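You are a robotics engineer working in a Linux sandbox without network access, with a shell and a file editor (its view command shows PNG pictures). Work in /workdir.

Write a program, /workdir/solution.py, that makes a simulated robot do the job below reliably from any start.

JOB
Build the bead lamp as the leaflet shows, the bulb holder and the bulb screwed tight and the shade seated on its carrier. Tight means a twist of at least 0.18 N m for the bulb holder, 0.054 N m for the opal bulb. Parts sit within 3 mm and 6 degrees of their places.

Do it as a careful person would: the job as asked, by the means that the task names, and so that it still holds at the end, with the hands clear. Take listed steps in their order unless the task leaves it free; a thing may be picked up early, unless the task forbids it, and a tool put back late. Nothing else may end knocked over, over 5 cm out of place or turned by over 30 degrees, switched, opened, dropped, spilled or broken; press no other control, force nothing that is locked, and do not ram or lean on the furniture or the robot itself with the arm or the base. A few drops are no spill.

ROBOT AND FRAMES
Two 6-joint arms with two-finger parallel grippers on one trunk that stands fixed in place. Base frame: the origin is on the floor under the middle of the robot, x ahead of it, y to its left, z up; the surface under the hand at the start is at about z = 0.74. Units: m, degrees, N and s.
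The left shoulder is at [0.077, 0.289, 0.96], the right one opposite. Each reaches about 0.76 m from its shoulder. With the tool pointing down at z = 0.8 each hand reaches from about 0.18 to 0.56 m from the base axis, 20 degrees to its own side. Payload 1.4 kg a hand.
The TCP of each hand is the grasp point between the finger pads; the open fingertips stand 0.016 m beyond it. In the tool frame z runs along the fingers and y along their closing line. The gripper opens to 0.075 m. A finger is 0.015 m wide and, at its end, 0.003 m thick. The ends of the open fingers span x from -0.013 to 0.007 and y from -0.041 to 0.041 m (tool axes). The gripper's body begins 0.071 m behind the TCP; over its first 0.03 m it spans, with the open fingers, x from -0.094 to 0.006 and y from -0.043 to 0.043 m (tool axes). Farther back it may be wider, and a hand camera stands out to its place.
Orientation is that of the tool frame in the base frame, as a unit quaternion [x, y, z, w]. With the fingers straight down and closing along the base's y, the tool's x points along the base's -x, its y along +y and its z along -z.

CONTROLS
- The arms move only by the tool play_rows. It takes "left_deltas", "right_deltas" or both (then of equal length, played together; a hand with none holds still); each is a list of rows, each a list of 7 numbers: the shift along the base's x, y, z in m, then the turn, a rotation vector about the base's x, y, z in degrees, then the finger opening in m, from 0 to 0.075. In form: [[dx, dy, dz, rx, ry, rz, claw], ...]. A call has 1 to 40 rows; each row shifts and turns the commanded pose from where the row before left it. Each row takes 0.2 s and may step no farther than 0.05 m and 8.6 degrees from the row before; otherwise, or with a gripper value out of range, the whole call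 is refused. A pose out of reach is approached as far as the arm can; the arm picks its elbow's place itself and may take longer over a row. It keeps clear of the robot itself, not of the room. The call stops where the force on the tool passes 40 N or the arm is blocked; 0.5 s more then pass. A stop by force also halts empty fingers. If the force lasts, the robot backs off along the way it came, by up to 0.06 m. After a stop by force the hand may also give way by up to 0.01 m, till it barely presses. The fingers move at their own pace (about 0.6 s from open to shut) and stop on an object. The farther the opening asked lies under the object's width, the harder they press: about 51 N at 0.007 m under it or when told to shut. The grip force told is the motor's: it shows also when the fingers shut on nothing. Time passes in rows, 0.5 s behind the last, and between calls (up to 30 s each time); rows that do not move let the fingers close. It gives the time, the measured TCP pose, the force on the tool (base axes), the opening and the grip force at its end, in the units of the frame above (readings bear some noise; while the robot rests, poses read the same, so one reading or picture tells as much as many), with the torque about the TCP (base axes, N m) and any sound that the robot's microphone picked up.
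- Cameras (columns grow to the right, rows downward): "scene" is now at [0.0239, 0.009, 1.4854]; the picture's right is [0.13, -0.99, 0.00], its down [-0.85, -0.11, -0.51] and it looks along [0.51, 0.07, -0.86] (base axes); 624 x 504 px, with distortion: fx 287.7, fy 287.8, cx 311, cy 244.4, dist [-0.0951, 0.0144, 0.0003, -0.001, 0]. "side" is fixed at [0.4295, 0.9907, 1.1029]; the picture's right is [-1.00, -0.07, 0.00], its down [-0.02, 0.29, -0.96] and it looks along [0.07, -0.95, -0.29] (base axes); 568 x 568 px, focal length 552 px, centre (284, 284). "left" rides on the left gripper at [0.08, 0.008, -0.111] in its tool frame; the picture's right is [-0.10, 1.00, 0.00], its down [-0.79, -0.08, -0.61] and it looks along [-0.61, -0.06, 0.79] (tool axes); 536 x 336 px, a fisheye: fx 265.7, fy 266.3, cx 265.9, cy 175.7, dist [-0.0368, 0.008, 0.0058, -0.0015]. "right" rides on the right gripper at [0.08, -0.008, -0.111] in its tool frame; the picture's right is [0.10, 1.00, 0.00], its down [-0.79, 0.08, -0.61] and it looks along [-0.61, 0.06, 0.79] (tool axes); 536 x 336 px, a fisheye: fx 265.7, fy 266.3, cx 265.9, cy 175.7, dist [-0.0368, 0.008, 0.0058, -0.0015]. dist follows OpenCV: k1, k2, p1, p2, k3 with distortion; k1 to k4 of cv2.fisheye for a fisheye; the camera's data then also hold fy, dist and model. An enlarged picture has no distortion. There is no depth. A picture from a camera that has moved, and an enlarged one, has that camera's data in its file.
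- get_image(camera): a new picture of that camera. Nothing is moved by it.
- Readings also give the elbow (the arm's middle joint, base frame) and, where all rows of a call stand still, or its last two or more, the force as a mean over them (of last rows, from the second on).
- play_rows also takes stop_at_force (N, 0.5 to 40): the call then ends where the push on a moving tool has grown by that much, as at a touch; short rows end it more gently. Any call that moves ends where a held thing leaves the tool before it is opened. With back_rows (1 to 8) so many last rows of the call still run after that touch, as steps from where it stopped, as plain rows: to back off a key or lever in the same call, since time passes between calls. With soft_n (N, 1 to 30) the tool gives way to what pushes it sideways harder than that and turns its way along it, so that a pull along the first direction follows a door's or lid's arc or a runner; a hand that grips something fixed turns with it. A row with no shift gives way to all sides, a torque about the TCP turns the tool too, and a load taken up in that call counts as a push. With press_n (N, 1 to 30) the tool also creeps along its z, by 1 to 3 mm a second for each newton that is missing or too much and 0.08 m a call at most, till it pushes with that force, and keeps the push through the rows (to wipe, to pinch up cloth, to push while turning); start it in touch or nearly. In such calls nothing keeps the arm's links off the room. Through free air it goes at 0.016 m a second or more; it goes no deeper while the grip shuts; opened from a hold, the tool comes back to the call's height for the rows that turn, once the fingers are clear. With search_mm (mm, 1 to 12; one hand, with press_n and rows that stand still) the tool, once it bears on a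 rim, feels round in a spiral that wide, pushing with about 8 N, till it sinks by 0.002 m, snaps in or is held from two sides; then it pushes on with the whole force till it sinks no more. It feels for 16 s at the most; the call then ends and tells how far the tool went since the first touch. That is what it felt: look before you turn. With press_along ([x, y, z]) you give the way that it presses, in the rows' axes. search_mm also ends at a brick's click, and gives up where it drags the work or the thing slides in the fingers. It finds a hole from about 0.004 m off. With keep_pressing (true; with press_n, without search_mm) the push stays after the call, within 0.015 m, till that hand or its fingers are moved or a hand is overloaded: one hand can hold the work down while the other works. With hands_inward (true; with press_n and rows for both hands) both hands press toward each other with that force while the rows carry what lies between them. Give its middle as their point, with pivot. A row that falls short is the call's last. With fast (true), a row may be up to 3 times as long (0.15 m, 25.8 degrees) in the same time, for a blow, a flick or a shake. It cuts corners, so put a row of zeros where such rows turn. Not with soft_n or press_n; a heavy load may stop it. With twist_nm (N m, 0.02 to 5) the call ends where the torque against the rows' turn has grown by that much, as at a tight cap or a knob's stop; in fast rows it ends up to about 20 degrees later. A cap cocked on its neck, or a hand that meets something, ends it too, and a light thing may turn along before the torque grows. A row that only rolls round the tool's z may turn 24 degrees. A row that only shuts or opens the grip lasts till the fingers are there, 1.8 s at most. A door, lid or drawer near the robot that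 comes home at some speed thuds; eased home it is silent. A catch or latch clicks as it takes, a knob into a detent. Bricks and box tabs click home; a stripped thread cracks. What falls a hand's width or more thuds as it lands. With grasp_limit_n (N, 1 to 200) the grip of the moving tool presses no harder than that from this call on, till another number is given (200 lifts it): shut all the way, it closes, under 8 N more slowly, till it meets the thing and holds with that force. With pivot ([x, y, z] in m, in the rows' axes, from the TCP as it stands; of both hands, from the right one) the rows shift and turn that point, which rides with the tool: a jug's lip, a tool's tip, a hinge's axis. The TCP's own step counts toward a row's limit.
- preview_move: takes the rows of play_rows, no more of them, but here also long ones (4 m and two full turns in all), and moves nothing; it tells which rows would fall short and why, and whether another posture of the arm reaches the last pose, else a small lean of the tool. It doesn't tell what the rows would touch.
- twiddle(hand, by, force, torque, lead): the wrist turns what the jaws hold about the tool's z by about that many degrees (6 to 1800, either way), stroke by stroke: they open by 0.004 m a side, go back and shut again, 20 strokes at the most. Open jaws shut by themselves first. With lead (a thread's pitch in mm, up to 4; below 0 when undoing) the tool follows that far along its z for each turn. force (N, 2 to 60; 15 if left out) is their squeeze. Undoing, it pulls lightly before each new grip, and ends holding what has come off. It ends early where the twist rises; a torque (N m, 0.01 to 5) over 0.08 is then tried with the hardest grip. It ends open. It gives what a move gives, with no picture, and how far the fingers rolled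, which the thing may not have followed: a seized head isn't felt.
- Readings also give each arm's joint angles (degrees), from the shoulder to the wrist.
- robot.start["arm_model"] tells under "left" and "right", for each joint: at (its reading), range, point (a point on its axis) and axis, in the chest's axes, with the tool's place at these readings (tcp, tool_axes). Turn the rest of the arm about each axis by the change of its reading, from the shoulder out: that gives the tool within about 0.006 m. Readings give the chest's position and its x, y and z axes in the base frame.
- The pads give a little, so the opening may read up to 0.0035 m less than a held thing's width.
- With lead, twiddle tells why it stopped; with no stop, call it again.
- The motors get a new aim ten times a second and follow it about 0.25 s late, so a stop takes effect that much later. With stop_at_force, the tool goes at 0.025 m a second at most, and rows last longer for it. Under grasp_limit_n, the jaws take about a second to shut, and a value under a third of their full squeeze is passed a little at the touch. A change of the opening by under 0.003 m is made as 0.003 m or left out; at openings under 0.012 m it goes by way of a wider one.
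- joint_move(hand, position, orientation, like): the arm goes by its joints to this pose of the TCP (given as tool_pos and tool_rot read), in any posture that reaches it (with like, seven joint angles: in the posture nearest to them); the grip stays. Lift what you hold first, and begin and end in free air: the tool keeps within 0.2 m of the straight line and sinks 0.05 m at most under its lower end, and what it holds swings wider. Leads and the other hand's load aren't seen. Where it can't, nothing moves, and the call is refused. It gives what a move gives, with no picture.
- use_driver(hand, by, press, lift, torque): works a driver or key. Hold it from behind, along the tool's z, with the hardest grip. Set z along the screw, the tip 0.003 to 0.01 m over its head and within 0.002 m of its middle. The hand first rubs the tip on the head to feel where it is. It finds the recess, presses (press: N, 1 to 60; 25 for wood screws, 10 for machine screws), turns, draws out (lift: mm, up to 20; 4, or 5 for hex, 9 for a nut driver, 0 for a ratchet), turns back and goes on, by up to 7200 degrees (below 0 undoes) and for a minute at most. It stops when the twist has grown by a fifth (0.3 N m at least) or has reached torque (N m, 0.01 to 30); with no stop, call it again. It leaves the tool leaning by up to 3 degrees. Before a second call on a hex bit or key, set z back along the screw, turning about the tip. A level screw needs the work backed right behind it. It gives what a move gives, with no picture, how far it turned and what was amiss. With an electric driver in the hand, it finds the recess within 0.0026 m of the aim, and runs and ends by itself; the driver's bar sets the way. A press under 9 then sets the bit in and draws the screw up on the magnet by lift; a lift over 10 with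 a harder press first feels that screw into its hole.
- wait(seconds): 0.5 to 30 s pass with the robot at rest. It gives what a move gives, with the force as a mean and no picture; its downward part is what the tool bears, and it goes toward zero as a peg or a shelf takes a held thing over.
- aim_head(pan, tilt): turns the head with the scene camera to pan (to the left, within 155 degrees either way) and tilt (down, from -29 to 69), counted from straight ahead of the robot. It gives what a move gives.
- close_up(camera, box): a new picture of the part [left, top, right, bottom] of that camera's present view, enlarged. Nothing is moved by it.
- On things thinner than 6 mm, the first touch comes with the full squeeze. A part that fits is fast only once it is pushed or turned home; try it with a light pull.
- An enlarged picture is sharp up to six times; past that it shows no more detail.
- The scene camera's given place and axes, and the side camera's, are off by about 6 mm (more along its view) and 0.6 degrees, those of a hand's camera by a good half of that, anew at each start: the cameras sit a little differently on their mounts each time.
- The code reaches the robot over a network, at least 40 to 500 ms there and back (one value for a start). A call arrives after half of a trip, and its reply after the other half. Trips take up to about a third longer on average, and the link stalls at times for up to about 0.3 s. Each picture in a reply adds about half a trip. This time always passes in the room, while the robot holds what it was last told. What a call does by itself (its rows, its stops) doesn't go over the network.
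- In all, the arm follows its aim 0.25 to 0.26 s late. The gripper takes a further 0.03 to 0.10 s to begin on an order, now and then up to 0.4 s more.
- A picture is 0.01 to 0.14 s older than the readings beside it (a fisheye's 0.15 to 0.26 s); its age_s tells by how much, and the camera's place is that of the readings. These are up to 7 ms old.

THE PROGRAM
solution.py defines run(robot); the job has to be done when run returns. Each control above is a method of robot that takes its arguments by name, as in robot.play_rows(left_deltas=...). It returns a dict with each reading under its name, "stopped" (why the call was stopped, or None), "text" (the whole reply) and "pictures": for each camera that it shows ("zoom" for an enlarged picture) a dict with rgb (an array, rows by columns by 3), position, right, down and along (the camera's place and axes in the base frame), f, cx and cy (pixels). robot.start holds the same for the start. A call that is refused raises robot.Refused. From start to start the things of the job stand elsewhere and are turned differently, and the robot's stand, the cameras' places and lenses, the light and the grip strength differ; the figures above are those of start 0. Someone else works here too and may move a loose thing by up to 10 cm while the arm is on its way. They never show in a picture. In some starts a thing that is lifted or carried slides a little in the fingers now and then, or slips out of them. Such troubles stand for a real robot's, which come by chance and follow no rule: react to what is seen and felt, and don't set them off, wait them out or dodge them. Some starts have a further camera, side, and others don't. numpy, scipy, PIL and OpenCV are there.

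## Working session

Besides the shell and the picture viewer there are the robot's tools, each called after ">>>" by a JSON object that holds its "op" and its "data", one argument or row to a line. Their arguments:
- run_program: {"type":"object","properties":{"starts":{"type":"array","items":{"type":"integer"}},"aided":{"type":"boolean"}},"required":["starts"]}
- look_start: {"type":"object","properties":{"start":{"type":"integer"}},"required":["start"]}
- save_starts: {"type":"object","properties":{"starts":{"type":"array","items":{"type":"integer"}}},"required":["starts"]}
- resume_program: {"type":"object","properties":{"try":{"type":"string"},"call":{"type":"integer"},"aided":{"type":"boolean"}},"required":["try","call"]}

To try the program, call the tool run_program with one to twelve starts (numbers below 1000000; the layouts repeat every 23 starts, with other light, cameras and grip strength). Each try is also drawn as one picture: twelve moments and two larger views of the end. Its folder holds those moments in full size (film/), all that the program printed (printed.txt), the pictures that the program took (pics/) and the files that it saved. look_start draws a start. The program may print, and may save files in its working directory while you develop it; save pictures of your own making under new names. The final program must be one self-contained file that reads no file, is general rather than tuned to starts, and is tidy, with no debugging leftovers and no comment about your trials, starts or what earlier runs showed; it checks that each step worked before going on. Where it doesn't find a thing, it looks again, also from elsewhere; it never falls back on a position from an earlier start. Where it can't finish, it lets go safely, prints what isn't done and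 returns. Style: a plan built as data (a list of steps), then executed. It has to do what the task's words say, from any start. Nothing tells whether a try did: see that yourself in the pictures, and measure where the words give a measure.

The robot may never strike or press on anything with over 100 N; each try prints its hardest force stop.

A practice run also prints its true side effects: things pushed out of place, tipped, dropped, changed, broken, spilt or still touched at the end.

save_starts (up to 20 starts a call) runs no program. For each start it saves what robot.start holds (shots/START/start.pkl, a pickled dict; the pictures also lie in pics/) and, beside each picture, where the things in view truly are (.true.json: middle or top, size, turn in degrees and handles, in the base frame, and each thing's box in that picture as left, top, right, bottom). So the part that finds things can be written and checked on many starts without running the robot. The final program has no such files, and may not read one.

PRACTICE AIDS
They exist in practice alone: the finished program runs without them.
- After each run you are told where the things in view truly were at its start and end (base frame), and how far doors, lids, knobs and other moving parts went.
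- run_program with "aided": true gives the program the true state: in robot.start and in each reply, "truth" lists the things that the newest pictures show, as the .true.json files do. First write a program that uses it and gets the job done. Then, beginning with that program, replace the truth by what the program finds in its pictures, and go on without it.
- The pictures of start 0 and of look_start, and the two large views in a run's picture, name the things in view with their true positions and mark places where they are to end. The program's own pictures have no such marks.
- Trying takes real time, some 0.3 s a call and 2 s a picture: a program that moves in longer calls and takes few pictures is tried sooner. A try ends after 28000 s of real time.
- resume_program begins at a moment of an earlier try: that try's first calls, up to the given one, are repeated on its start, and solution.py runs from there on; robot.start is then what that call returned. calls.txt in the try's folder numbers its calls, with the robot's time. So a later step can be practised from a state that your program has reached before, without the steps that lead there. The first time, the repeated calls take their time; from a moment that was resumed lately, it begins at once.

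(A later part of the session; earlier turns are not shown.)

>>> {"op": "run_program", "data": {
  "starts": [5,9],
  "aided": true
}}

```text
start 5: the program ran to its end; ended at 606 s after 482 calls; force stops 3, the hardest at 40 N; side effects: bl holder is still touched; picture: runs/024_start5/film.png
truly, at the start (base frame, m): weighted lamp foot middle [0.463, 0.098, 0.825], turned -31.0 degrees; blue lamp bead middle [0.539, 0.269, 0.759], turned -180.0 degrees; cream lamp bead middle [0.35, 0.304, 0.756], turned -150.0 degrees; red lamp bead middle [0.446, 0.317, 0.754], turned 10.0 degrees; green lamp bead middle [0.594, 0.089, 0.752], turned 105.0 degrees; brass shade carrier middle [0.492, 0.568, 0.748], turned 96.0 degrees; coiled rope shade middle [0.525, -0.26, 0.806], turned 86.0 degrees; bulb holder middle [0.407, -0.045, 0.753], turned 150.0 degrees; opal bulb middle [0.351, -0.191, 0.757], turned -89.0 degrees
truly, at the end (base frame, m): weighted lamp foot middle [0.321, 0.135, 0.825], turned -45.0 degrees; blue lamp bead middle [0.321, 0.135, 0.781], turned 170.0 degrees; cream lamp bead middle [0.321, 0.135, 0.816], turned -85.0 degrees; red lamp bead middle [0.321, 0.135, 0.847], turned 76.0 degrees; green lamp bead middle [0.321, 0.135, 0.874], turned 179.0 degrees; brass shade carrier middle [0.321, 0.135, 0.894], turned 71.0 degrees; coiled rope shade middle [0.525, -0.26, 0.806], turned 86.0 degrees; bulb holder middle [0.176, -0.395, 0.976], turned 169.0 degrees; opal bulb middle [0.351, -0.191, 0.757], turned -89.0 degrees
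TROUBLE t=60 the blue is not where it was @ thread>hover>fetch>take
TROUBLE t=370 the carrier doesn't show on the lamp @ thread
TROUBLE t=570 the holder won't go onto the lamp @ screw>thread>enter
TROUBLE t=576 the holder doesn't show in the fingers @ recover>free_hand>put_down>see_held
TROUBLE t=579 the right arm was stopped on its way: stopped in row 2 (right hand): the force on the tool passe
TROUBLE t=581 the right arm was stopped on its way: stopped in row 5 (right hand): the force on the tool passe
TROUBLE t=583 the holder doesn't show in the fingers @ recover>free_hand>put_down>see_held
TROUBLE t=586 the right arm was stopped on its way: stopped in row 10 (right hand): the force on the tool pass
Given up. Not done: screw on the bulb holder, screw in the bulb, seat the shade.
TROUBLE t=592 the right arm was stopped on its way: stopped in row 15 (right hand): the arm was blocked (hand 
TROUBLE t=595 the right arm was stopped on its way: stopped in row 11 (right hand): the arm was blocked (hand

start 9: the program ran to its end; ended at 2476 s after 1500 calls; force stops 1, the hardest at 42 N; side effects: none; picture: runs/024_start9/film.png
truly, at the start (base frame, m): weighted lamp foot middle [0.463, 0.089, 0.825], turned -167.0 degrees; blue lamp bead middle [0.421, 0.33, 0.759], turned -101.0 degrees; cream lamp bead middle [0.594, 0.15, 0.756], turned -53.0 degrees; red lamp bead middle [0.317, 0.189, 0.754], turned -153.0 degrees; green lamp bead middle [0.445, 0.209, 0.752], turned 77.0 degrees; brass shade carrier middle [0.453, 0.54, 0.748], turned -120.0 degrees; coiled rope shade middle [0.407, -0.22, 0.806], turned 6.0 degrees; bulb holder middle [0.431, -0.044, 0.753], turned -88.0 degrees; opal bulb middle [0.656, 0.0, 0.757], turned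 91.0 degrees; drilled bulb block middle [0.52, -0.08, 0.751], turned -90.0 degrees
truly, at the end (base frame, m): weighted lamp foot middle [0.373, 0.155, 0.825], turned -127.0 degrees; blue lamp bead middle [0.373, 0.155, 0.781], turned -96.0 degrees; cream lamp bead middle [0.373, 0.156, 0.816], turned -18.0 degrees; red lamp bead middle [0.373, 0.156, 0.847], turned -115.0 degrees; green lamp bead middle [0.373, 0.156, 0.874], turned 98.0 degrees; brass shade carrier middle [0.373, 0.155, 0.894], turned -164.0 degrees; coiled rope shade middle [0.407, -0.22, 0.806], turned 6.0 degrees; bulb holder middle [0.373, 0.155, 0.923], turned 173.0 degrees; opal bulb middle [0.656, 0.0, 0.757], turned 91.0 degrees
TROUBLE t=839 the holder won't go onto the lamp @ screw>thread>enter
TROUBLE t=1248 the holder won't go onto the lamp @ screw>thread>enter
TROUBLE t=1260 the holder doesn't show in the fingers @ recover>free_hand>put_down>see_held
TROUBLE t=1302 the holder did not stay where it was put @ recover>free_hand>put_down
TROUBLE t=1906 the holder won't go onto the lamp @ screw>thread>enter
TROUBLE t=2463 the holder does not get tight @ screw
Given up. Not done: screw on the bulb holder, screw in the bulb, seat the shade.
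```

```bash
cd /workdir; ls runs | tail -5; wc -l src/*.py exp/dev.py exp/full.py; cat exp/full.py; cat tools/lg.sh
```

```text
023_start43
023_start44
023_start45
024_start5
024_start9
    88 src/a_geom.py
   100 src/b_view.py
   166 src/c_shapes.py
   194 src/d_fit.py
   300 src/e_arm.py
   138 src/f_room.py
   180 src/g_look.py
   231 src/h_scene.py
   113 src/i_grasp.py
   140 src/j_plan.py
   162 src/k_skills.py
   149 src/l_mount.py
    89 src/m_screw.py
   130 src/n_run.py
   101 exp/dev.py
     3 exp/full.py
  2284 total
def run(robot):
    watchdog(5000)
    execute(Room(Spy(robot)),PLAN)
# usage: lg.sh [run] [grep -v pattern] [width]
cd /workdir; r=${1:-$(ls runs | tail -1)}; date; grep -vE "${2:-^zzz}" runs/$r/log.txt | cut -c1-${3:-220}
```

```bash
cd /workdir; cat src/l_mount.py src/m_screw.py
```

```text
from k_skills import *

# Sideways offsets (m) with which a part is offered to the lamp, one after the other.
OFFERS = np.array([(0, 0, 0), (0, 0, 0), (1, 0, 0), (-1, 0, 0), (0, 1, 0), (0, -1, 0)]) * 0.0013


def tool_over_lamp(room, arm, level):
    """The tool's pose that holds its part upright on the lamp's axis at a level."""
    return straightened(arm.held, UP, room.lamp[0].at(level)) @ inv(arm.grip)


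def off_axis(room, thing):
    return (thing.at(0) - room.lamp[0].at(0)) * [1, 1, 0]


def column(room, low, high, radius):
    """The corners of a box round the lamp's axis."""
    return room.lamp[0].at(0) + np.array(list(itertools.product((-radius, radius), (-radius, radius), (low, high))))


def see_over_lamp(room, arms, slip):
    """Measure the held part against the lamp."""
    thing = arms[0].held
    close = column(room, LEVELS[thing.name][0] - 0.05, thing.level + 0.05, min(thing.radius, 0.035))
    shares = see_held(room, arms, slip, None if thing.name == "shade" else close)
    if max(shares.get(part, 0.0) for part in room.lamp) < 0.55:
        raise Trouble("the lamp is not where it was")


def call_watcher(room, arm, postures, level):
    """Have the other arm's camera watch the lamp from the side, if it can. Gives the arms that look."""
    other = room.other(arm)
    q = watch_posture(room, other, room.lamp[0].at(level), postures)
    if q is None:
        return [arm]
    other.claw = OPEN
    room.travel(other, q)
    return [arm, other]


def hover(room, thing):
    """Fetch a part and hold it over the lamp. Gives the arms that look, the holding one first."""
    meet, leave, _ = LEVELS[thing.name]
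    arm = fetch(room, thing, lambda arm, grips: lamp_effort(room, arm, thing, grips))
    T = on_lamp(room, meet + 0.025)[lamp_effort(room, arm, thing, inv(arm.grip)[None]).argmin()] @ inv(arm.grip)
    room.travel(arm, arm.solve(T)[0])
    postures = arm.solve(np.array([shifted(T, -dz * UP) for dz in (0.02, 0.0, meet + 0.025 - leave)]))[0]
    arms = call_watcher(room, arm, postures, leave if thing.name == "shade" else meet)
    room.lamp[0].doubt = 0.005
    see_over_lamp(room, arms, 0.003)
    arm.move(tool_over_lamp(room, arm, meet + 0.011), 0.3, rest=2)
    see_over_lamp(room, arms, 0.001)
    return arms


def align(room, arms, level, offset, within):
    """Hold the part at a level, on the lamp's axis but for the offset."""
    arm, thing = arms[0], arms[0].held
    for _ in range(4):
        T = shifted(tool_over_lamp(room, arm, level), offset)
        arm.move(T, 0.15, rest=2)
        arm.settle(T, 0.7 * within, thing.at(0))
        see_over_lamp(room, arms, 0.0005)
        if np.linalg.norm(off_axis(room, thing) - offset) < within and angle(thing.axis, UP) < 2:
            return


def enter(room, arms):
    """Get the held part's lower end onto the rod or into the socket."""
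    arm, thing = arms[0], arms[0].held
    meet, leave, _ = LEVELS[thing.name]
    depth = max(meet - 0.014, leave - 0.004)
    for offset in OFFERS:
        align(room, arms, meet + 0.004, offset, 0.0007)
        for level in (depth, depth - 0.004):
            arm.move(shifted(tool_over_lamp(room, arm, level), offset), 0.08, free=False, rest=2)
            see_over_lamp(room, arms, 0.001)
            if thing.level < max(meet - 0.006, leave + 0.002) and np.linalg.norm(off_axis(room, thing)) < 0.004:
                return
        arm.move(shifted(arm.T, 0.014 * UP), 0.3, rest=2)
        see_over_lamp(room, arms, 0.002)
    raise Trouble("the %s won't go onto the lamp" % thing.name)


def lower(room, arm):
    """Guide the held part down the rod as far as the hand has room."""
    thing = arm.held
    levels = np.arange(thing.level - 0.002, LEVELS[thing.name][2], -0.002)
    if len(levels):
        q, spare = arm.solve(np.array([tool_over_lamp(room, arm, level) for level in levels]))
        fine = (spare > 0.01) & (room.clearance(arm, q, gape(thing.name)) > 0.003) | (levels >= LEVELS[thing.name][1])
        if fine[0]:
            arm.follow(q[:fine.cumprod().sum()], 0.2, free=False)


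def seen_on_lamp(room, arms, thing):
    """Whether a part shows on the lamp. It counts as one of the lamp's parts if it does."""
    meet, leave, seat = LEVELS[thing.name]
    level = leave if thing.name in SCREWED else seat
    thing.T, thing.doubt = straightened(thing, UP, room.lamp[0].at(level)), 0.004
    room.things[thing.name], room.lamp[0].doubt = thing, 0.003
    room.lamp.append(thing)
    close = None if thing.name == "shade" else column(room, level - 0.02, level + 0.06, 0.035)
    if look(room, arms, thing, close).get(thing, 0.0) > 0.5 and seat - 0.004 < thing.level < level + 0.005:
        return True
    room.lamp.remove(thing)
    return False


def thread(room, thing):
    """Put a part on the rod, or the bulb into the holder."""
    if thing in room.lamp:
        return
    arms = hover(room, thing)
    enter(room, arms)
    if thing.name in BEADS:
        room.park(room.other(arms[0]))
        arms = arms[:1]
    if thing.name not in SCREWED:
        lower(room, arms[0])
    let_go(arms[0])
    if not seen_on_lamp(room, arms, thing):
        del room.things[thing.name]
        raise Trouble("the %s doesn't show on the lamp" % thing.name)
    room.park(room.other(arms[0]))


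def cover(room, shade):
    """Lower the shade over the bulb and seat it between the carrier's tabs."""
    meet, _, seat = LEVELS["shade"]
    if shade in room.lamp:
        room.lamp.remove(shade)
    arms = hover(room, shade)
    arm = arms[0]
    for level in (meet - 0.03, seat + 0.035):
        arm.move(tool_over_lamp(room, arm, level), 0.3, rest=2)
        see_over_lamp(room, arms, 0.001)
    align(room, arms, seat + 0.018, np.zeros(3), 0.0015)
    for level in (seat - 0.003, seat - 0.007):
        arm.move(tool_over_lamp(room, arm, level), 0.1, free=False, rest=2)
        see_over_lamp(room, arms, 0.002)
        if shade.level < seat + 0.002:
            break
    let_go(arm)
    if not seen_on_lamp(room, arms, shade):
        raise Trouble("the shade doesn't show on the carrier")
    if np.linalg.norm(shade.at(0) - room.lamp[0].at(seat)) > 0.003 or angle(shade.axis, UP) > 2.5:
        room.lamp.remove(shade)
        raise Trouble("the shade sits askew")
from l_mount import *

STEP = 6
# For each screwed part: the force (N) of the grip, the twist (N m) that it is given,
# the pitch (m) of its thread, and the steps between two readings of the twist near its seat.
THREADS = {"holder": (200, 0.28, 0.001, 4), "bulb": (18, 0.13, 0.0028, 2)}


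def circling(room, T):
    """Tool poses got by turning T clockwise round the lamp's axis."""
    point, R = room.lamp[0].at(0), about(UP, -np.radians(np.arange(0, 360, STEP)))
    return pose(R, point - R @ point) @ T


def best_stroke(room, thing):
    """The arm that can turn a part on the lamp farthest in one go: its first grip and the number of steps."""
    best, most = None, 8
    for arm, G in itertools.product(room.arms, grasps(thing.name)):
        lean = angle(G[:3, 2], -UP)
        if lean < 25 and abs(G[2, 1]) < 0.01:
            poses = circling(room, pose(p=room.lamp[0].at(thing.level)) @ G)
            q, spare = arm.solve(poses)
            fine = spare > 0.05
            if fine.sum() - lean / 3 > most:
                fine &= room.clearance(arm, q, gape(thing.name), things=around(room, thing)) > 0.004
                labels = ndimage.label(np.r_[fine, fine])[0]
                run = np.flatnonzero(labels == np.bincount(labels, labels > 0).argmax()) % len(fine)
                if fine.any() and len(run) - lean / 3 > most:
                    best, most = (arm, shifted(poses[run[0]], -room.lamp[0].at(thing.level)), len(run)), len(run) - lean / 3
    if best is None:
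        raise Trouble("no hand has room to turn the %s" % thing.name)
    return best


def see_screwed(room, arm, thing):
    """Measure where the lamp stands and how far a part is screwed in."""
    thing.doubt = room.lamp[0].doubt = room.things["carrier"].doubt = 0.002
    close = column(room, thing.level - 0.02, thing.level + 0.06, 0.03)
    if look(room, [arm], room.things["carrier"], close).get(thing, 0.0) < 0.45:
        raise Trouble("the %s doesn't show on the lamp" % thing.name)


def stroke(arm, thing, path, twists):
    """Turn the gripped part along a path, noting the twists. True if it has got tight."""
    _, tight, pitch, fewest = THREADS[thing.name]
    free_steps = (thing.level - LEVELS[thing.name][2] - 0.0008) / pitch * 360 / STEP
    done, high = 1, 0
    while done < len(path):
        count = 1 if high else int(np.clip(free_steps - done, fewest, 12))
        if arm.follow(path[done:done + count], 1.2, push=-2 * UP, free=False, rest=2):
            raise Trouble("the hand was stopped while it turned the %s" % thing.name)
        done += count
        twists.append(arm.twist)
        high = high + 1 if arm.twist > np.median(twists) + tight else 0
        if high == 2:
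            return True
    return False


def screw(room, thing):
    """Put a part on the lamp and screw it tight, stroke by stroke."""
    thread(room, thing)
    force, seat = THREADS[thing.name][0], LEVELS[thing.name][2]
    arm, first, steps = best_stroke(room, thing)

    def path(rise=0.0):
        return arm.nearest(circling(room, shifted(first, room.lamp[0].at(thing.level + rise)))[:steps])

    room.park(room.other(arm))
    arm.claw = gape(thing.name)
    room.travel(arm, path(0.03)[-1])
    for part in (slice(-1, None), slice(None, steps // 2, -1), slice(steps // 2, None, -1)):
        arm.follow(path(0.03)[part], 1.5, rest=2)
        see_screwed(room, arm, thing)
    twists = [0.07] * 3
    for _ in range(8 + 400 // steps):
        T = arm.model.forward(path()[0])
        arm.settle(T, 0.001)
        arm.set_claw(0.0, force)
        gripped = abs(arm.opening - GRIPS[thing.name][2] + 0.001) < 0.005
        tight = gripped and stroke(arm, thing, path(), twists)
        arm.set_claw(gape(thing.name))
        back = path(0.002)
        arm.follow(back[np.abs(back - arm.q).max(1).argmin()::-1], 2.0, push=np.zeros(3), rest=2)
        see_screwed(room, arm, thing)
        if tight and thing.level < seat + 0.0015:
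            arm.follow(path(0.03)[:1], 0.5)
            return
    raise Trouble("the %s does not get tight" % thing.name)
```

```bash
cd /workdir; cat src/e_arm.py src/f_room.py
```

```text
from d_fit import *

UPPER_ARM, FOREARM, WRIST = np.array([0, 0, 0.264]), np.array([0.245, 0, 0.06]), np.array([0.074, 0, 0])
TOOL = np.array([0.044, 0, 0.1663])
TOOL_AXES = np.array([[0, 0, 1], [0, 1, 0], [-1, 0, 0.0]])
LOWEST, HIGHEST = np.radians([[-110, -60, -66, -85, -76, -114], [110, 112, 76, 85, 76, 114]])
FRICTION = np.radians([0.22, 0.58, 0.38, 0.33, 0.42, 0.42])
STIFFNESS = np.array([80, 80, 80, 9, 10, 10.0])
OPEN = 0.075


def chain(q):
    """Tool poses for joint angles q, with a point on and the direction of each joint's axis.

    All is counted from the point of the first axis that lies level with the shoulder."""
    R1 = about(UP, q[..., 0])
    R2, R3, R4 = (R1 @ about(Y, q[..., 1:k].sum(-1)) for k in (2, 3, 4))
    R5 = R4 @ about(UP, q[..., 4])
    R = R5 @ about(X, q[..., 5]) @ TOOL_AXES
    shoulder = 0.02 * R1[..., 0]
    elbow = shoulder + R2 @ UPPER_ARM
    cuff = elbow + R3 @ FOREARM
    wrist = cuff + R4 @ WRIST
    points = np.stack([0 * wrist, shoulder, elbow, cuff, wrist, wrist], -2)
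    axes = np.stack([R1[..., 2], R1[..., 1], R1[..., 1], R1[..., 1], R4[..., 2], R5[..., 0]], -2)
    return pose(R, wrist + R @ TOOL), points, axes


def joints(T):
    """The joint angles of tool poses; those out of reach come with a straight elbow."""
    wrist = T[..., :3, 3] - T[..., :3, :3] @ TOOL
    q1 = np.arctan2(wrist[..., 1], wrist[..., 0])
    Q = about(UP, -q1) @ T[..., :3, :3] @ TOOL_AXES.T
    pitch = np.arctan2(-Q[..., 2, 0], Q[..., 0, 0])
    out = np.hypot(wrist[..., 0], wrist[..., 1]) - 0.02 - WRIST[0] * np.cos(pitch)
    up = wrist[..., 2] + WRIST[0] * np.sin(pitch)
    a, b = UPPER_ARM[2], np.linalg.norm(FOREARM)
    bend = np.arccos(np.clip((out * out + up * up - a * a - b * b) / (2 * a * b), -1, 1))
    q2 = np.arctan2(out, up) - np.arctan2(b * np.sin(bend), a + b * np.cos(bend))
    q3 = bend - math.atan2(FOREARM[0], FOREARM[2])
    return np.stack([q1, q2, q3, pitch - q2 - q3, np.arcsin(np.clip(Q[..., 1, 0], -1, 1)),
                     np.arctan2(-Q[..., 1, 2], Q[..., 1, 1])], -1)


def levers(q):
    """The lever (m) of the hand's weight about each joint."""
    T, points, axes = chain(q)
    middle = T[..., :3, 3] + T[..., :3, :3] @ [-0.03, 0, -0.085]
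    return (np.cross(middle[..., None, :] - points, -UP) * axes).sum(-1)


class Calibration:
    """A Kalman filter for how an arm truly stands against what its motors read.

    Its rows: the base's and the tool's misplacement, and for each joint an offset,
    a sag under weight, a backlash, and a rest that holds only near the last look."""

    SPREAD = np.array([[0.009, 0.009, 0.007, 0.015, 0.02, 0.015],
                       [0.0015, 0.0015, 0.0015, 0.007, 0.007, 0.007],
                       np.radians([1.5, 1.5, 1.5, 1.8, 1.8, 3.0]),
                       np.radians([0.0, 2.0, 2.0, 3.0, 3.0, 3.0]),
                       np.radians([0.1, 0.05, 0.05, 0.06, 0.08, 0.1]),
                       np.radians([0.1, 0.1, 0.12, 0.18, 0.18, 0.2])])

    def __init__(self, origin):
        self.origin, self.strain = origin, 1.0
        self.x = np.zeros((6, 6))
        self.x[4, 0] = -math.radians(0.2)
        self.P = np.diag(self.SPREAD.ravel() ** 2)

    @property
    def base(self):
        return self.origin @ pose(rot(self.x[0, 3:]), self.x[0, :3])

    @property
    def tool(self):
        return pose(rot(self.x[1, 3:]), self.x[1, :3])

    def errors(self, q, sense):
        """How far the links stand from the motors, which last turned in this sense."""
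        return self.x[2] + self.x[3] * levers(q) + self.x[4] * sense + self.x[5]

    def angles(self, motors, sense):
        return motors + self.errors(motors + self.errors(motors, sense), sense)

    def forward(self, q):
        return self.base @ chain(q)[0] @ self.tool

    def inverse(self, T):
        return joints(inv(self.base) @ T @ inv(self.tool))

    def rates(self, q, sense):
        """How the tool shifts and turns with each of the filter's values."""
        T, points, axes = chain(q)
        turns = np.r_[np.cross(axes, T[:3, 3] - points).T, axes.T]
        base = np.eye(6)
        base[:3, 3:] = np.cross(np.eye(3), T[:3, 3]).T
        H = np.hstack([base, np.kron(np.eye(2), T[:3, :3]), turns, turns * levers(q), turns * sense, turns])
        return np.kron(np.eye(2), self.base[:3, :3]) @ H

    def age(self, travel):
        """Let the local rest fade as the joints travel so many radians."""
        keep = np.ones((6, 6))
        keep[5] = math.exp(-travel / 0.5 - 0.03)
        self.x *= keep
        keep = keep.ravel()
        self.P = self.P * np.outer(keep, keep) + np.diag((1 - keep ** 2) * (self.strain * self.SPREAD.ravel()) ** 2)

    def burden(self, heavy):
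        """Put the bending under a heavy load down to the local rest, or forget it again."""
        self.strain = 5.0 if heavy else 1.0
        self.age(np.inf)

    def doubt(self, motors, sense):
        H = self.rates(self.angles(motors, sense), sense)
        return H @ self.P @ H.T

    def learn(self, motors, sense, T, cov):
        """Take in that the tool was seen at T, with this remaining covariance."""
        H = self.rates(self.angles(motors, sense), sense)
        S = H @ self.P @ H.T
        K = self.P @ H.T @ np.linalg.inv(S)
        for _ in range(3):
            self.x += (K @ gap(self.forward(self.angles(motors, sense)), T)).reshape(6, 6)
        self.P = self.P - K @ (S - cov) @ K.T


def finger_pieces(opening):
    """The gripper in tool axes: sections (z, x from, x to, thickness) in mm."""
    sections = [(16.9, -5.8, 3.1, 0.1), (13, -12.2, 6.7, 0.2), (-28, -39.3, 8.4, 10),
                (-46, -60, 8.4, 17.7), (-54, -94, 8.4, 21), (-71, -94, 8.4, 26)]
    pieces = [prism([(-94, -71), (8, -71), (8, -101), (-94, -101)], -45, 45, None),
              prism([(-80, -101), (-8, -101), (-8, -220), (-80, -220)], -38, 38, None)]
    for side in (1, -1):
        for part, colour in ((sections[:3], "robot"), (sections[2:4], "robot"), (sections[3:], None)):
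            points = [[x, side * (500 * opening + 0.9 + y), z] for z, low, high, thick in part
                      for x, y in ((low, 0), (high, 0), (high, thick), (low, 2.5))]
            pieces.append(Piece(np.array(points) / 1000, colour))
    return pieces


class Arm:
    """One arm: where it truly is, what it holds, and its moves."""

    def __init__(self, robot, side):
        start = robot.start
        self.robot, self.side = robot, side
        chest = pose(Rotation.from_matrix(np.array(start["chest axes"]).T).as_matrix(), start["chest position"])
        points = start["arm_model"][side]["point"]
        self.origin = chest @ pose(p=[points[0][0], points[0][1], points[1][2]])
        self.model = Calibration(self.origin)
        self.read(start)
        self.command, self.sense, self.bias = self.motors.copy(), np.zeros(6), np.zeros(6)
        self.claw, self.push = OPEN, np.zeros(6)
        self.mount = inv(self.reading) @ View(start["pictures"][side]).T
        self.held, self.grip, self.width = None, None, 0.0
        self.tone = None

    def read(self, reply):
        self.reading = pose(Rotation.from_quat(reply[self.side + "_tool_rot"]).as_matrix(),
                            reply[self.side + "_tool_pos"])
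        self.motors = joints(inv(self.origin) @ self.reading)
        self.opening, self.twist = reply[self.side + "_opening"], reply[self.side + "_moment"][2]

    @property
    def q(self):
        return self.model.angles(self.motors, self.sense)

    @property
    def T(self):
        return self.model.forward(self.q)

    def solve(self, T):
        """Joint angles for tool poses, and the room (radians) that they leave to the joints' ends."""
        q = self.model.inverse(T)
        motors = q - self.model.x[2]
        return q, np.minimum(motors - LOWEST, HIGHEST - motors).min(-1)

    def nearest(self, T):
        """Joint angles within the joints' ranges that come near to tool poses."""
        return np.clip(self.model.inverse(T), LOWEST + self.model.x[2] + 0.02, HIGHEST + self.model.x[2] - 0.02)

    @property
    def hand(self):
        return Thing("hand", finger_pieces(self.opening), self.T)

    @property
    def links(self):
        points = apply(self.model.base, chain(self.q)[1][:5])
        cube = 0.05 * np.array(list(itertools.product((-1, 1), repeat=3)))
        return Thing("links", [Piece(np.vstack([a + cube, b + cube]), None) for a, b in zip(points, points[1:])])

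    def carry(self):
        if self.held is not None:
            self.held.T = self.T @ self.grip

    def play(self, commands, rest=0, **options):
        """Send the motors through these angles, then stand for rest rows. Gives why it stopped."""
        commands = np.vstack([self.command] + list(commands))
        commands = np.vstack([commands] + [commands[-1]] * rest)
        T, rows = self.origin @ chain(commands)[0], []
        for A, B in zip(T, T[1:]):
            step = gap(A, B) * [1, 1, 1, 180 / np.pi, 180 / np.pi, 180 / np.pi]
            parts = int(max(np.linalg.norm(step[:3]) / 0.049, np.linalg.norm(step[3:]) / 8.5)) + 1
            rows += [np.r_[step / parts, self.claw].round(6)] * parts
        before, stopped = self.motors, None
        for part in np.array_split(rows, math.ceil(len(rows) / 40)):
            reply = self.robot.play_rows(**{self.side + "_deltas": part.tolist()}, **options)
            self.read(reply)
            stopped = reply["stopped"]
            if stopped:
                break
        self.command = self.motors if stopped else commands[-1]
        self.model.age(np.abs(self.motors - before).max())
        self.carry()
        if self.held is not None and (self.opening < self.width - 0.008 or "left the tool" in (stopped or "")):
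            thing, self.held = self.held, None
            raise Trouble("the %s slipped out of the fingers" % thing.name)
        return stopped

    def jacobian(self, q, point=None):
        """How a point of the tool (the TCP if none) shifts and the tool turns with each joint."""
        T, points, axes = chain(q)
        point = T[:3, 3] if point is None else apply(inv(self.model.base), point)
        return np.kron(np.eye(2), self.model.base[:3, :3]) @ np.r_[np.cross(axes, point - points).T, axes.T]

    def follow(self, path, pace=1.0, push=None, free=True, rest=1, **options):
        """Move along a path of true joint angles, leading the motors by their friction and backlash.

        push is the force and torque that the tool comes to exert on the way. In free
        air the motors' lag at the end is noted, to be allowed for in the next move."""
        path = np.vstack([self.q, path])
        T = chain(path)[0]
        rows = np.max([np.linalg.norm(np.diff(T[:, :3, 3], axis=0), axis=1) / 0.036,
                       np.linalg.norm(rotvec(T[1:, :3, :3] @ np.swapaxes(T[:-1, :3, :3], 1, 2)), axis=1) / 0.1,
                       np.abs(np.diff(path, axis=0)).max(1) / 0.11], 0) / pace
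        rows = np.r_[0, np.cumsum(rows + 1e-9)]
        old, new = self.push, self.push if push is None else np.r_[push, np.zeros(6 - len(push))]
        count = int(max(rows[-1], np.linalg.norm(new - old) / 1.5))
        steps = np.ones(count + 1) if count < 2 else np.r_[0.5, np.ones(count), 0.5]
        times = np.cumsum(steps) / steps.sum()
        lag = self.command - self.motors - self.bias - old @ self.jacobian(path[0]) / STIFFNESS
        resting = (np.abs(lag) < 1.6 * FRICTION) & (old == new).all()
        aim, commands = path[0], []
        for time in times:
            q = np.array([np.interp(time * rows[-1], rows, path[:, j]) for j in range(6)])
            moves = (q - aim) * self.sense > np.where(resting, 0.0005, 0)
            moves |= np.abs(q - aim) > 0.0022
            resting &= ~moves
            self.sense, aim = np.where(moves, np.sign(q - aim), self.sense), np.where(moves, q, aim)
            lead = FRICTION * self.sense + (old + time * (new - old)) @ self.jacobian(q) / STIFFNESS
            commands.append(np.where(resting, self.command, aim - self.model.errors(aim, self.sense) + self.bias + lead))
        self.push = new
        stopped = self.play(commands, rest, **options)
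        if free and not stopped:
            error = self.command - self.motors - lead - self.bias
            bias = self.bias + np.where(resting, 0, error - np.clip(error / 2, -0.0025, 0.0025))
            self.bias = np.clip(bias, -0.02, 0.02)
            if np.abs(path[-1] - path[0]).max() > 0.3:
                self.command = self.command - (bias - self.bias)
        return stopped

    def move(self, T, pace=0.5, **options):
        """Move the tool straight to a pose."""
        q, spare = self.solve(line(self.T, T, 12)[1:])
        if spare.min() < -0.045:
            raise Trouble("a place is out of the %s arm's reach" % self.side)
        return self.follow(q, pace, **options)

    def back_off(self, by):
        self.follow(self.nearest(line(self.T, backed(self.T, by), 6)[1:]), 0.5, np.zeros(3), rest=2)

    def settle(self, T, within=0.0007, point=None):
        """Bring a point of the tool over its place at pose T. Each joint that moves adds
        an error of its own, so as few as will do are moved."""
        weights = np.array([1, 1, 0.3, 0.04, 0.04, 0.015])
        point = pose(p=np.zeros(3) if point is None else apply(inv(self.T), point))
        for _ in range(5):
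            q, now = self.q, self.T @ point
            miss = weights * gap(now, T @ point)
            if np.linalg.norm(miss) < within:
                break
            if np.linalg.norm(miss) > 0.005:
                self.move(T, 0.4)
                continue
            J = weights[:, None] * self.jacobian(q, now[:3, 3])
            best, step = 0.8 * miss @ miss, None
            for used in itertools.product((0, 1), repeat=6):
                noise = (J * used * 0.3 * (FRICTION + 0.003)) ** 2
                dq = np.linalg.solve((J * used).T @ (J * used) + 1e-5 * np.eye(6), (J * used).T @ miss)
                expected = ((miss - J @ dq) ** 2).sum() + noise.sum()
                if expected < best:
                    best, step = expected, dq
            if step is None:
                break
            self.follow([q + step], 0.3)

    def set_claw(self, opening, force=None):
        self.claw = float(np.clip(opening, 0, OPEN))
        return self.play([], 1, **({"grasp_limit_n": force} if force else {}))
from e_arm import *

READY = np.radians([0, -15, -15, 80, 0, 0])
PARKED = {"left": np.radians([55, -15, 22, 80, 0, 0]), "right": np.radians([-40, -15, 22, 80, 0, 0])}


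def hand_balls(opening):
    """Balls (x, y, z, radius) in tool axes that cover a hand with the room it should keep."""
    finger = [(-5, 1, 15.5, 2.5), (2.5, 1, 15.5, 2.5), (-11.5, 1.5, 12, 2.5), (5.5, 1.5, 12, 2.5), (-3, 2, 4, 3),
              (-19, 2.5, 0, 4), (5, 3, -2, 4.5), (-30, 3, -14, 5), (-11, 4, -14, 6), (3, 5, -17, 7), (-42, 4, -28, 6),
              (-19, 6, -32, 8), (1, 8, -34, 9), (-56, 6, -44, 8), (-28, 9, -50, 11), (0, 13, -52, 12),
              (-73, 6, -53, 8), (-89, 3, -57, 7), (-89, 16, -57, 7), (-40, 15, -62, 12), (-2, 17, -66, 13)]
    balls = [(x, side * (500 * opening + y), z, r) for x, y, z, r in finger for side in (1, -1)]
    balls += [(x, y, -82, 16) for x in np.linspace(-83, -4, 5) for y in np.linspace(-34, 34, 4)]
    balls += [(x, y, -72, 5) for x in (-93, 5) for y in (-42, -14, 14, 42)]
    balls += [(-44, y, -105, 40) for y in (-25, 25)] + [(-44, 0, -135, 45), (-44, 0, -170, 52)]
    balls += [(x, 0, -122, 19) for x in (10, 35, 60)] + [(89, y, -122, 24) for y in (-9, 9)]
    return np.array(balls) / 1000


def arm_balls(arm, q, opening):
    """Centres and radii of the balls that cover an arm in each of these postures."""
    T, points, _ = chain(q)
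    hand = hand_balls(opening)
    links = [points[:, i] + t * (points[:, i + 1] - points[:, i])
             for i, t in ((1, 0.7), (2, 0), (2, 0.25), (2, 0.5), (2, 0.75), (3, 0), (3, 0.5))]
    centres = np.concatenate([apply(T @ arm.model.tool, hand[:, :3]), np.stack(links, 1)], 1)
    return apply(arm.model.base, centres), np.r_[hand[:, 3], [0.055] * len(links)]


class Room:
    """What stands where, and the arms' ways through it."""

    def __init__(self, robot):
        self.robot = robot
        self.arms = [Arm(robot, side) for side in ("right", "left")]
        self.things, self.lamp = {}, []
        self.fixtures = [Thing("trunk", [prism([(-200, 600), (165, 600), (165, 895), (-200, 895)], -420, 420, None),
                                         prism([(-200, 895), (30, 895), (30, 1600), (-200, 1600)], -60, 60, None)])]
        self.front, self.head, self.site = 0.3, None, None
        self.random = np.random.default_rng(0)

    def other(self, arm):
        return self.arms[arm is self.arms[0]]

    def bearer(self, thing):
        return next((arm for arm in self.arms if arm.held is thing), None)

    def square_up(self):
        """Set the lamp's parts upright on its axis, and those that only slide onto their seats."""
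        for thing in self.lamp[1:]:
            if thing.name != "shade":
                level = thing.level if thing.name in SCREWED else LEVELS[thing.name][2]
                thing.T = straightened(thing, UP, self.lamp[0].at(level))

    def standing(self):
        """The things that no hand holds."""
        return [t for t in self.things.values() if self.bearer(t) is None]

    def clearance(self, arm, q, opening, load=None, things=None, floor=0.0):
        """The free room (m) round an arm in each posture. A load is a thing with its pose in tool axes.

        The table counts as that much farther off as floor says."""
        centres, radii = arm_balls(arm, q, opening)
        if load is not None:
            thing, grip = load
            centres = np.concatenate([centres, apply(arm.model.forward(q) @ grip, thing.dots)], 1)
            radii = np.r_[radii, np.zeros(len(thing.dots))]
        points = centres.reshape(-1, 3)
        free = np.minimum(points[:, 2] - TABLE + floor, 0.72 - np.abs(points[:, 1] - 0.07))
        low, high = points.min(0) - 0.1, points.max(0) + 0.1
        if things is None:
            things = [thing for thing in self.things.values() if thing is not arm.held]
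        for thing in things + self.fixtures:
            if (thing.centre + thing.radius > low).all() and (thing.centre - thing.radius < high).all():
                free = np.minimum(free, thing.distance(points, 0.1))
        return (free.reshape(len(q), -1) - radii).min(1)

    def apart(self, arm, q, posture=None):
        """How far an arm in each posture stays from the other arm, as it stands or in the given posture."""
        other = self.other(arm)
        mine, a = arm_balls(arm, q, arm.opening)
        theirs, b = arm_balls(other, (other.q if posture is None else posture)[None], other.opening)
        mine, a, theirs, b = mine[:, a > 0.011], a[a > 0.011], theirs[0, b > 0.011], b[b > 0.011]
        return (np.linalg.norm(mine[:, :, None] - theirs, axis=3) - a[:, None] - b).min((1, 2))

    def raised(self, arm, q, rise):
        T = arm.model.forward(q)
        out = (T[:3, 3] - arm.origin[:3, 3]) * [1, 1, 0]
        pull = np.clip(np.linalg.norm(out) - 0.38, -rise / 3, rise / 2)
        return np.clip(arm.solve(shifted(T, rise * UP - pull * unit(out)))[0], LOWEST + 0.06, HIGHEST - 0.06)

    def ways(self, arm, start, goal):
        """Lists of postures by way of which an arm might go, the simplest first."""
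        yield [start, goal]
        for rise in (0.05, 0.1, 0.16, 0.24):
            a, b = self.raised(arm, start, rise), self.raised(arm, goal, rise)
            yield [start, self.raised(arm, (start + goal) / 2, rise), goal]
            yield [start, a, goal]
            yield [start, b, goal]
            yield [start, a, b, goal]
        a, b = (np.r_[q[0], READY[1:4], q[4:]] for q in (start, goal))
        yield [start, a, b, goal]
        for _ in range(60):
            via = [self.raised(arm, q, self.random.uniform(0, 0.25)) + self.random.normal(0, 0.2, 6) for q in (start, goal)]
            yield [start, *np.clip(via, LOWEST + 0.06, HIGHEST - 0.06), goal]

    def route(self, arm, goal, upright=False):
        """A clear path of postures from where an arm is to the goal, or None."""
        load = None if arm.held is None else (arm.held, arm.grip)
        best, best_score = None, -1.0
        for way in self.ways(arm, arm.q, goal):
            path = np.vstack([np.linspace(a, b, int(np.abs(b - a).max() / 0.05) + 2) for a, b in zip(way, way[1:])])
            T = arm.model.forward(path)
            free = np.minimum(self.clearance(arm, path, arm.opening, load), self.apart(arm, path) - 0.02)
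            ends = [min(0.7 * free[k], free[k] - 0.003) + 0.2 * np.linalg.norm(T[:, :3, 3] - T[k, :3, 3], axis=1)
                    for k in (0, -1)]
            score = (free - np.minimum(np.minimum(*ends), 0.028)).min()
            if upright:
                score = min(score, ((T @ arm.grip)[:, 2, 2].min() - 0.975) / 4)
            if score > best_score and free.min() > min(0.004, free[0] - 0.003, free[-1] - 0.003):
                best, best_score = path, score
            if best_score >= 0:
                break
        return best

    def travel(self, arm, goal, pace=1.0, upright=False):
        """Take an arm to a posture, round whatever is in its way."""
        path = self.route(arm, goal, upright)
        if path is None:
            raise Trouble("the %s arm has no clear way" % arm.side)
        stopped = arm.follow(path, pace)
        if stopped:
            raise Trouble("the %s arm was stopped on its way: %s" % (arm.side, stopped))

    def park(self, arm):
        if np.abs(arm.q - PARKED[arm.side]).max() > 0.15:
            self.travel(arm, PARKED[arm.side])
```

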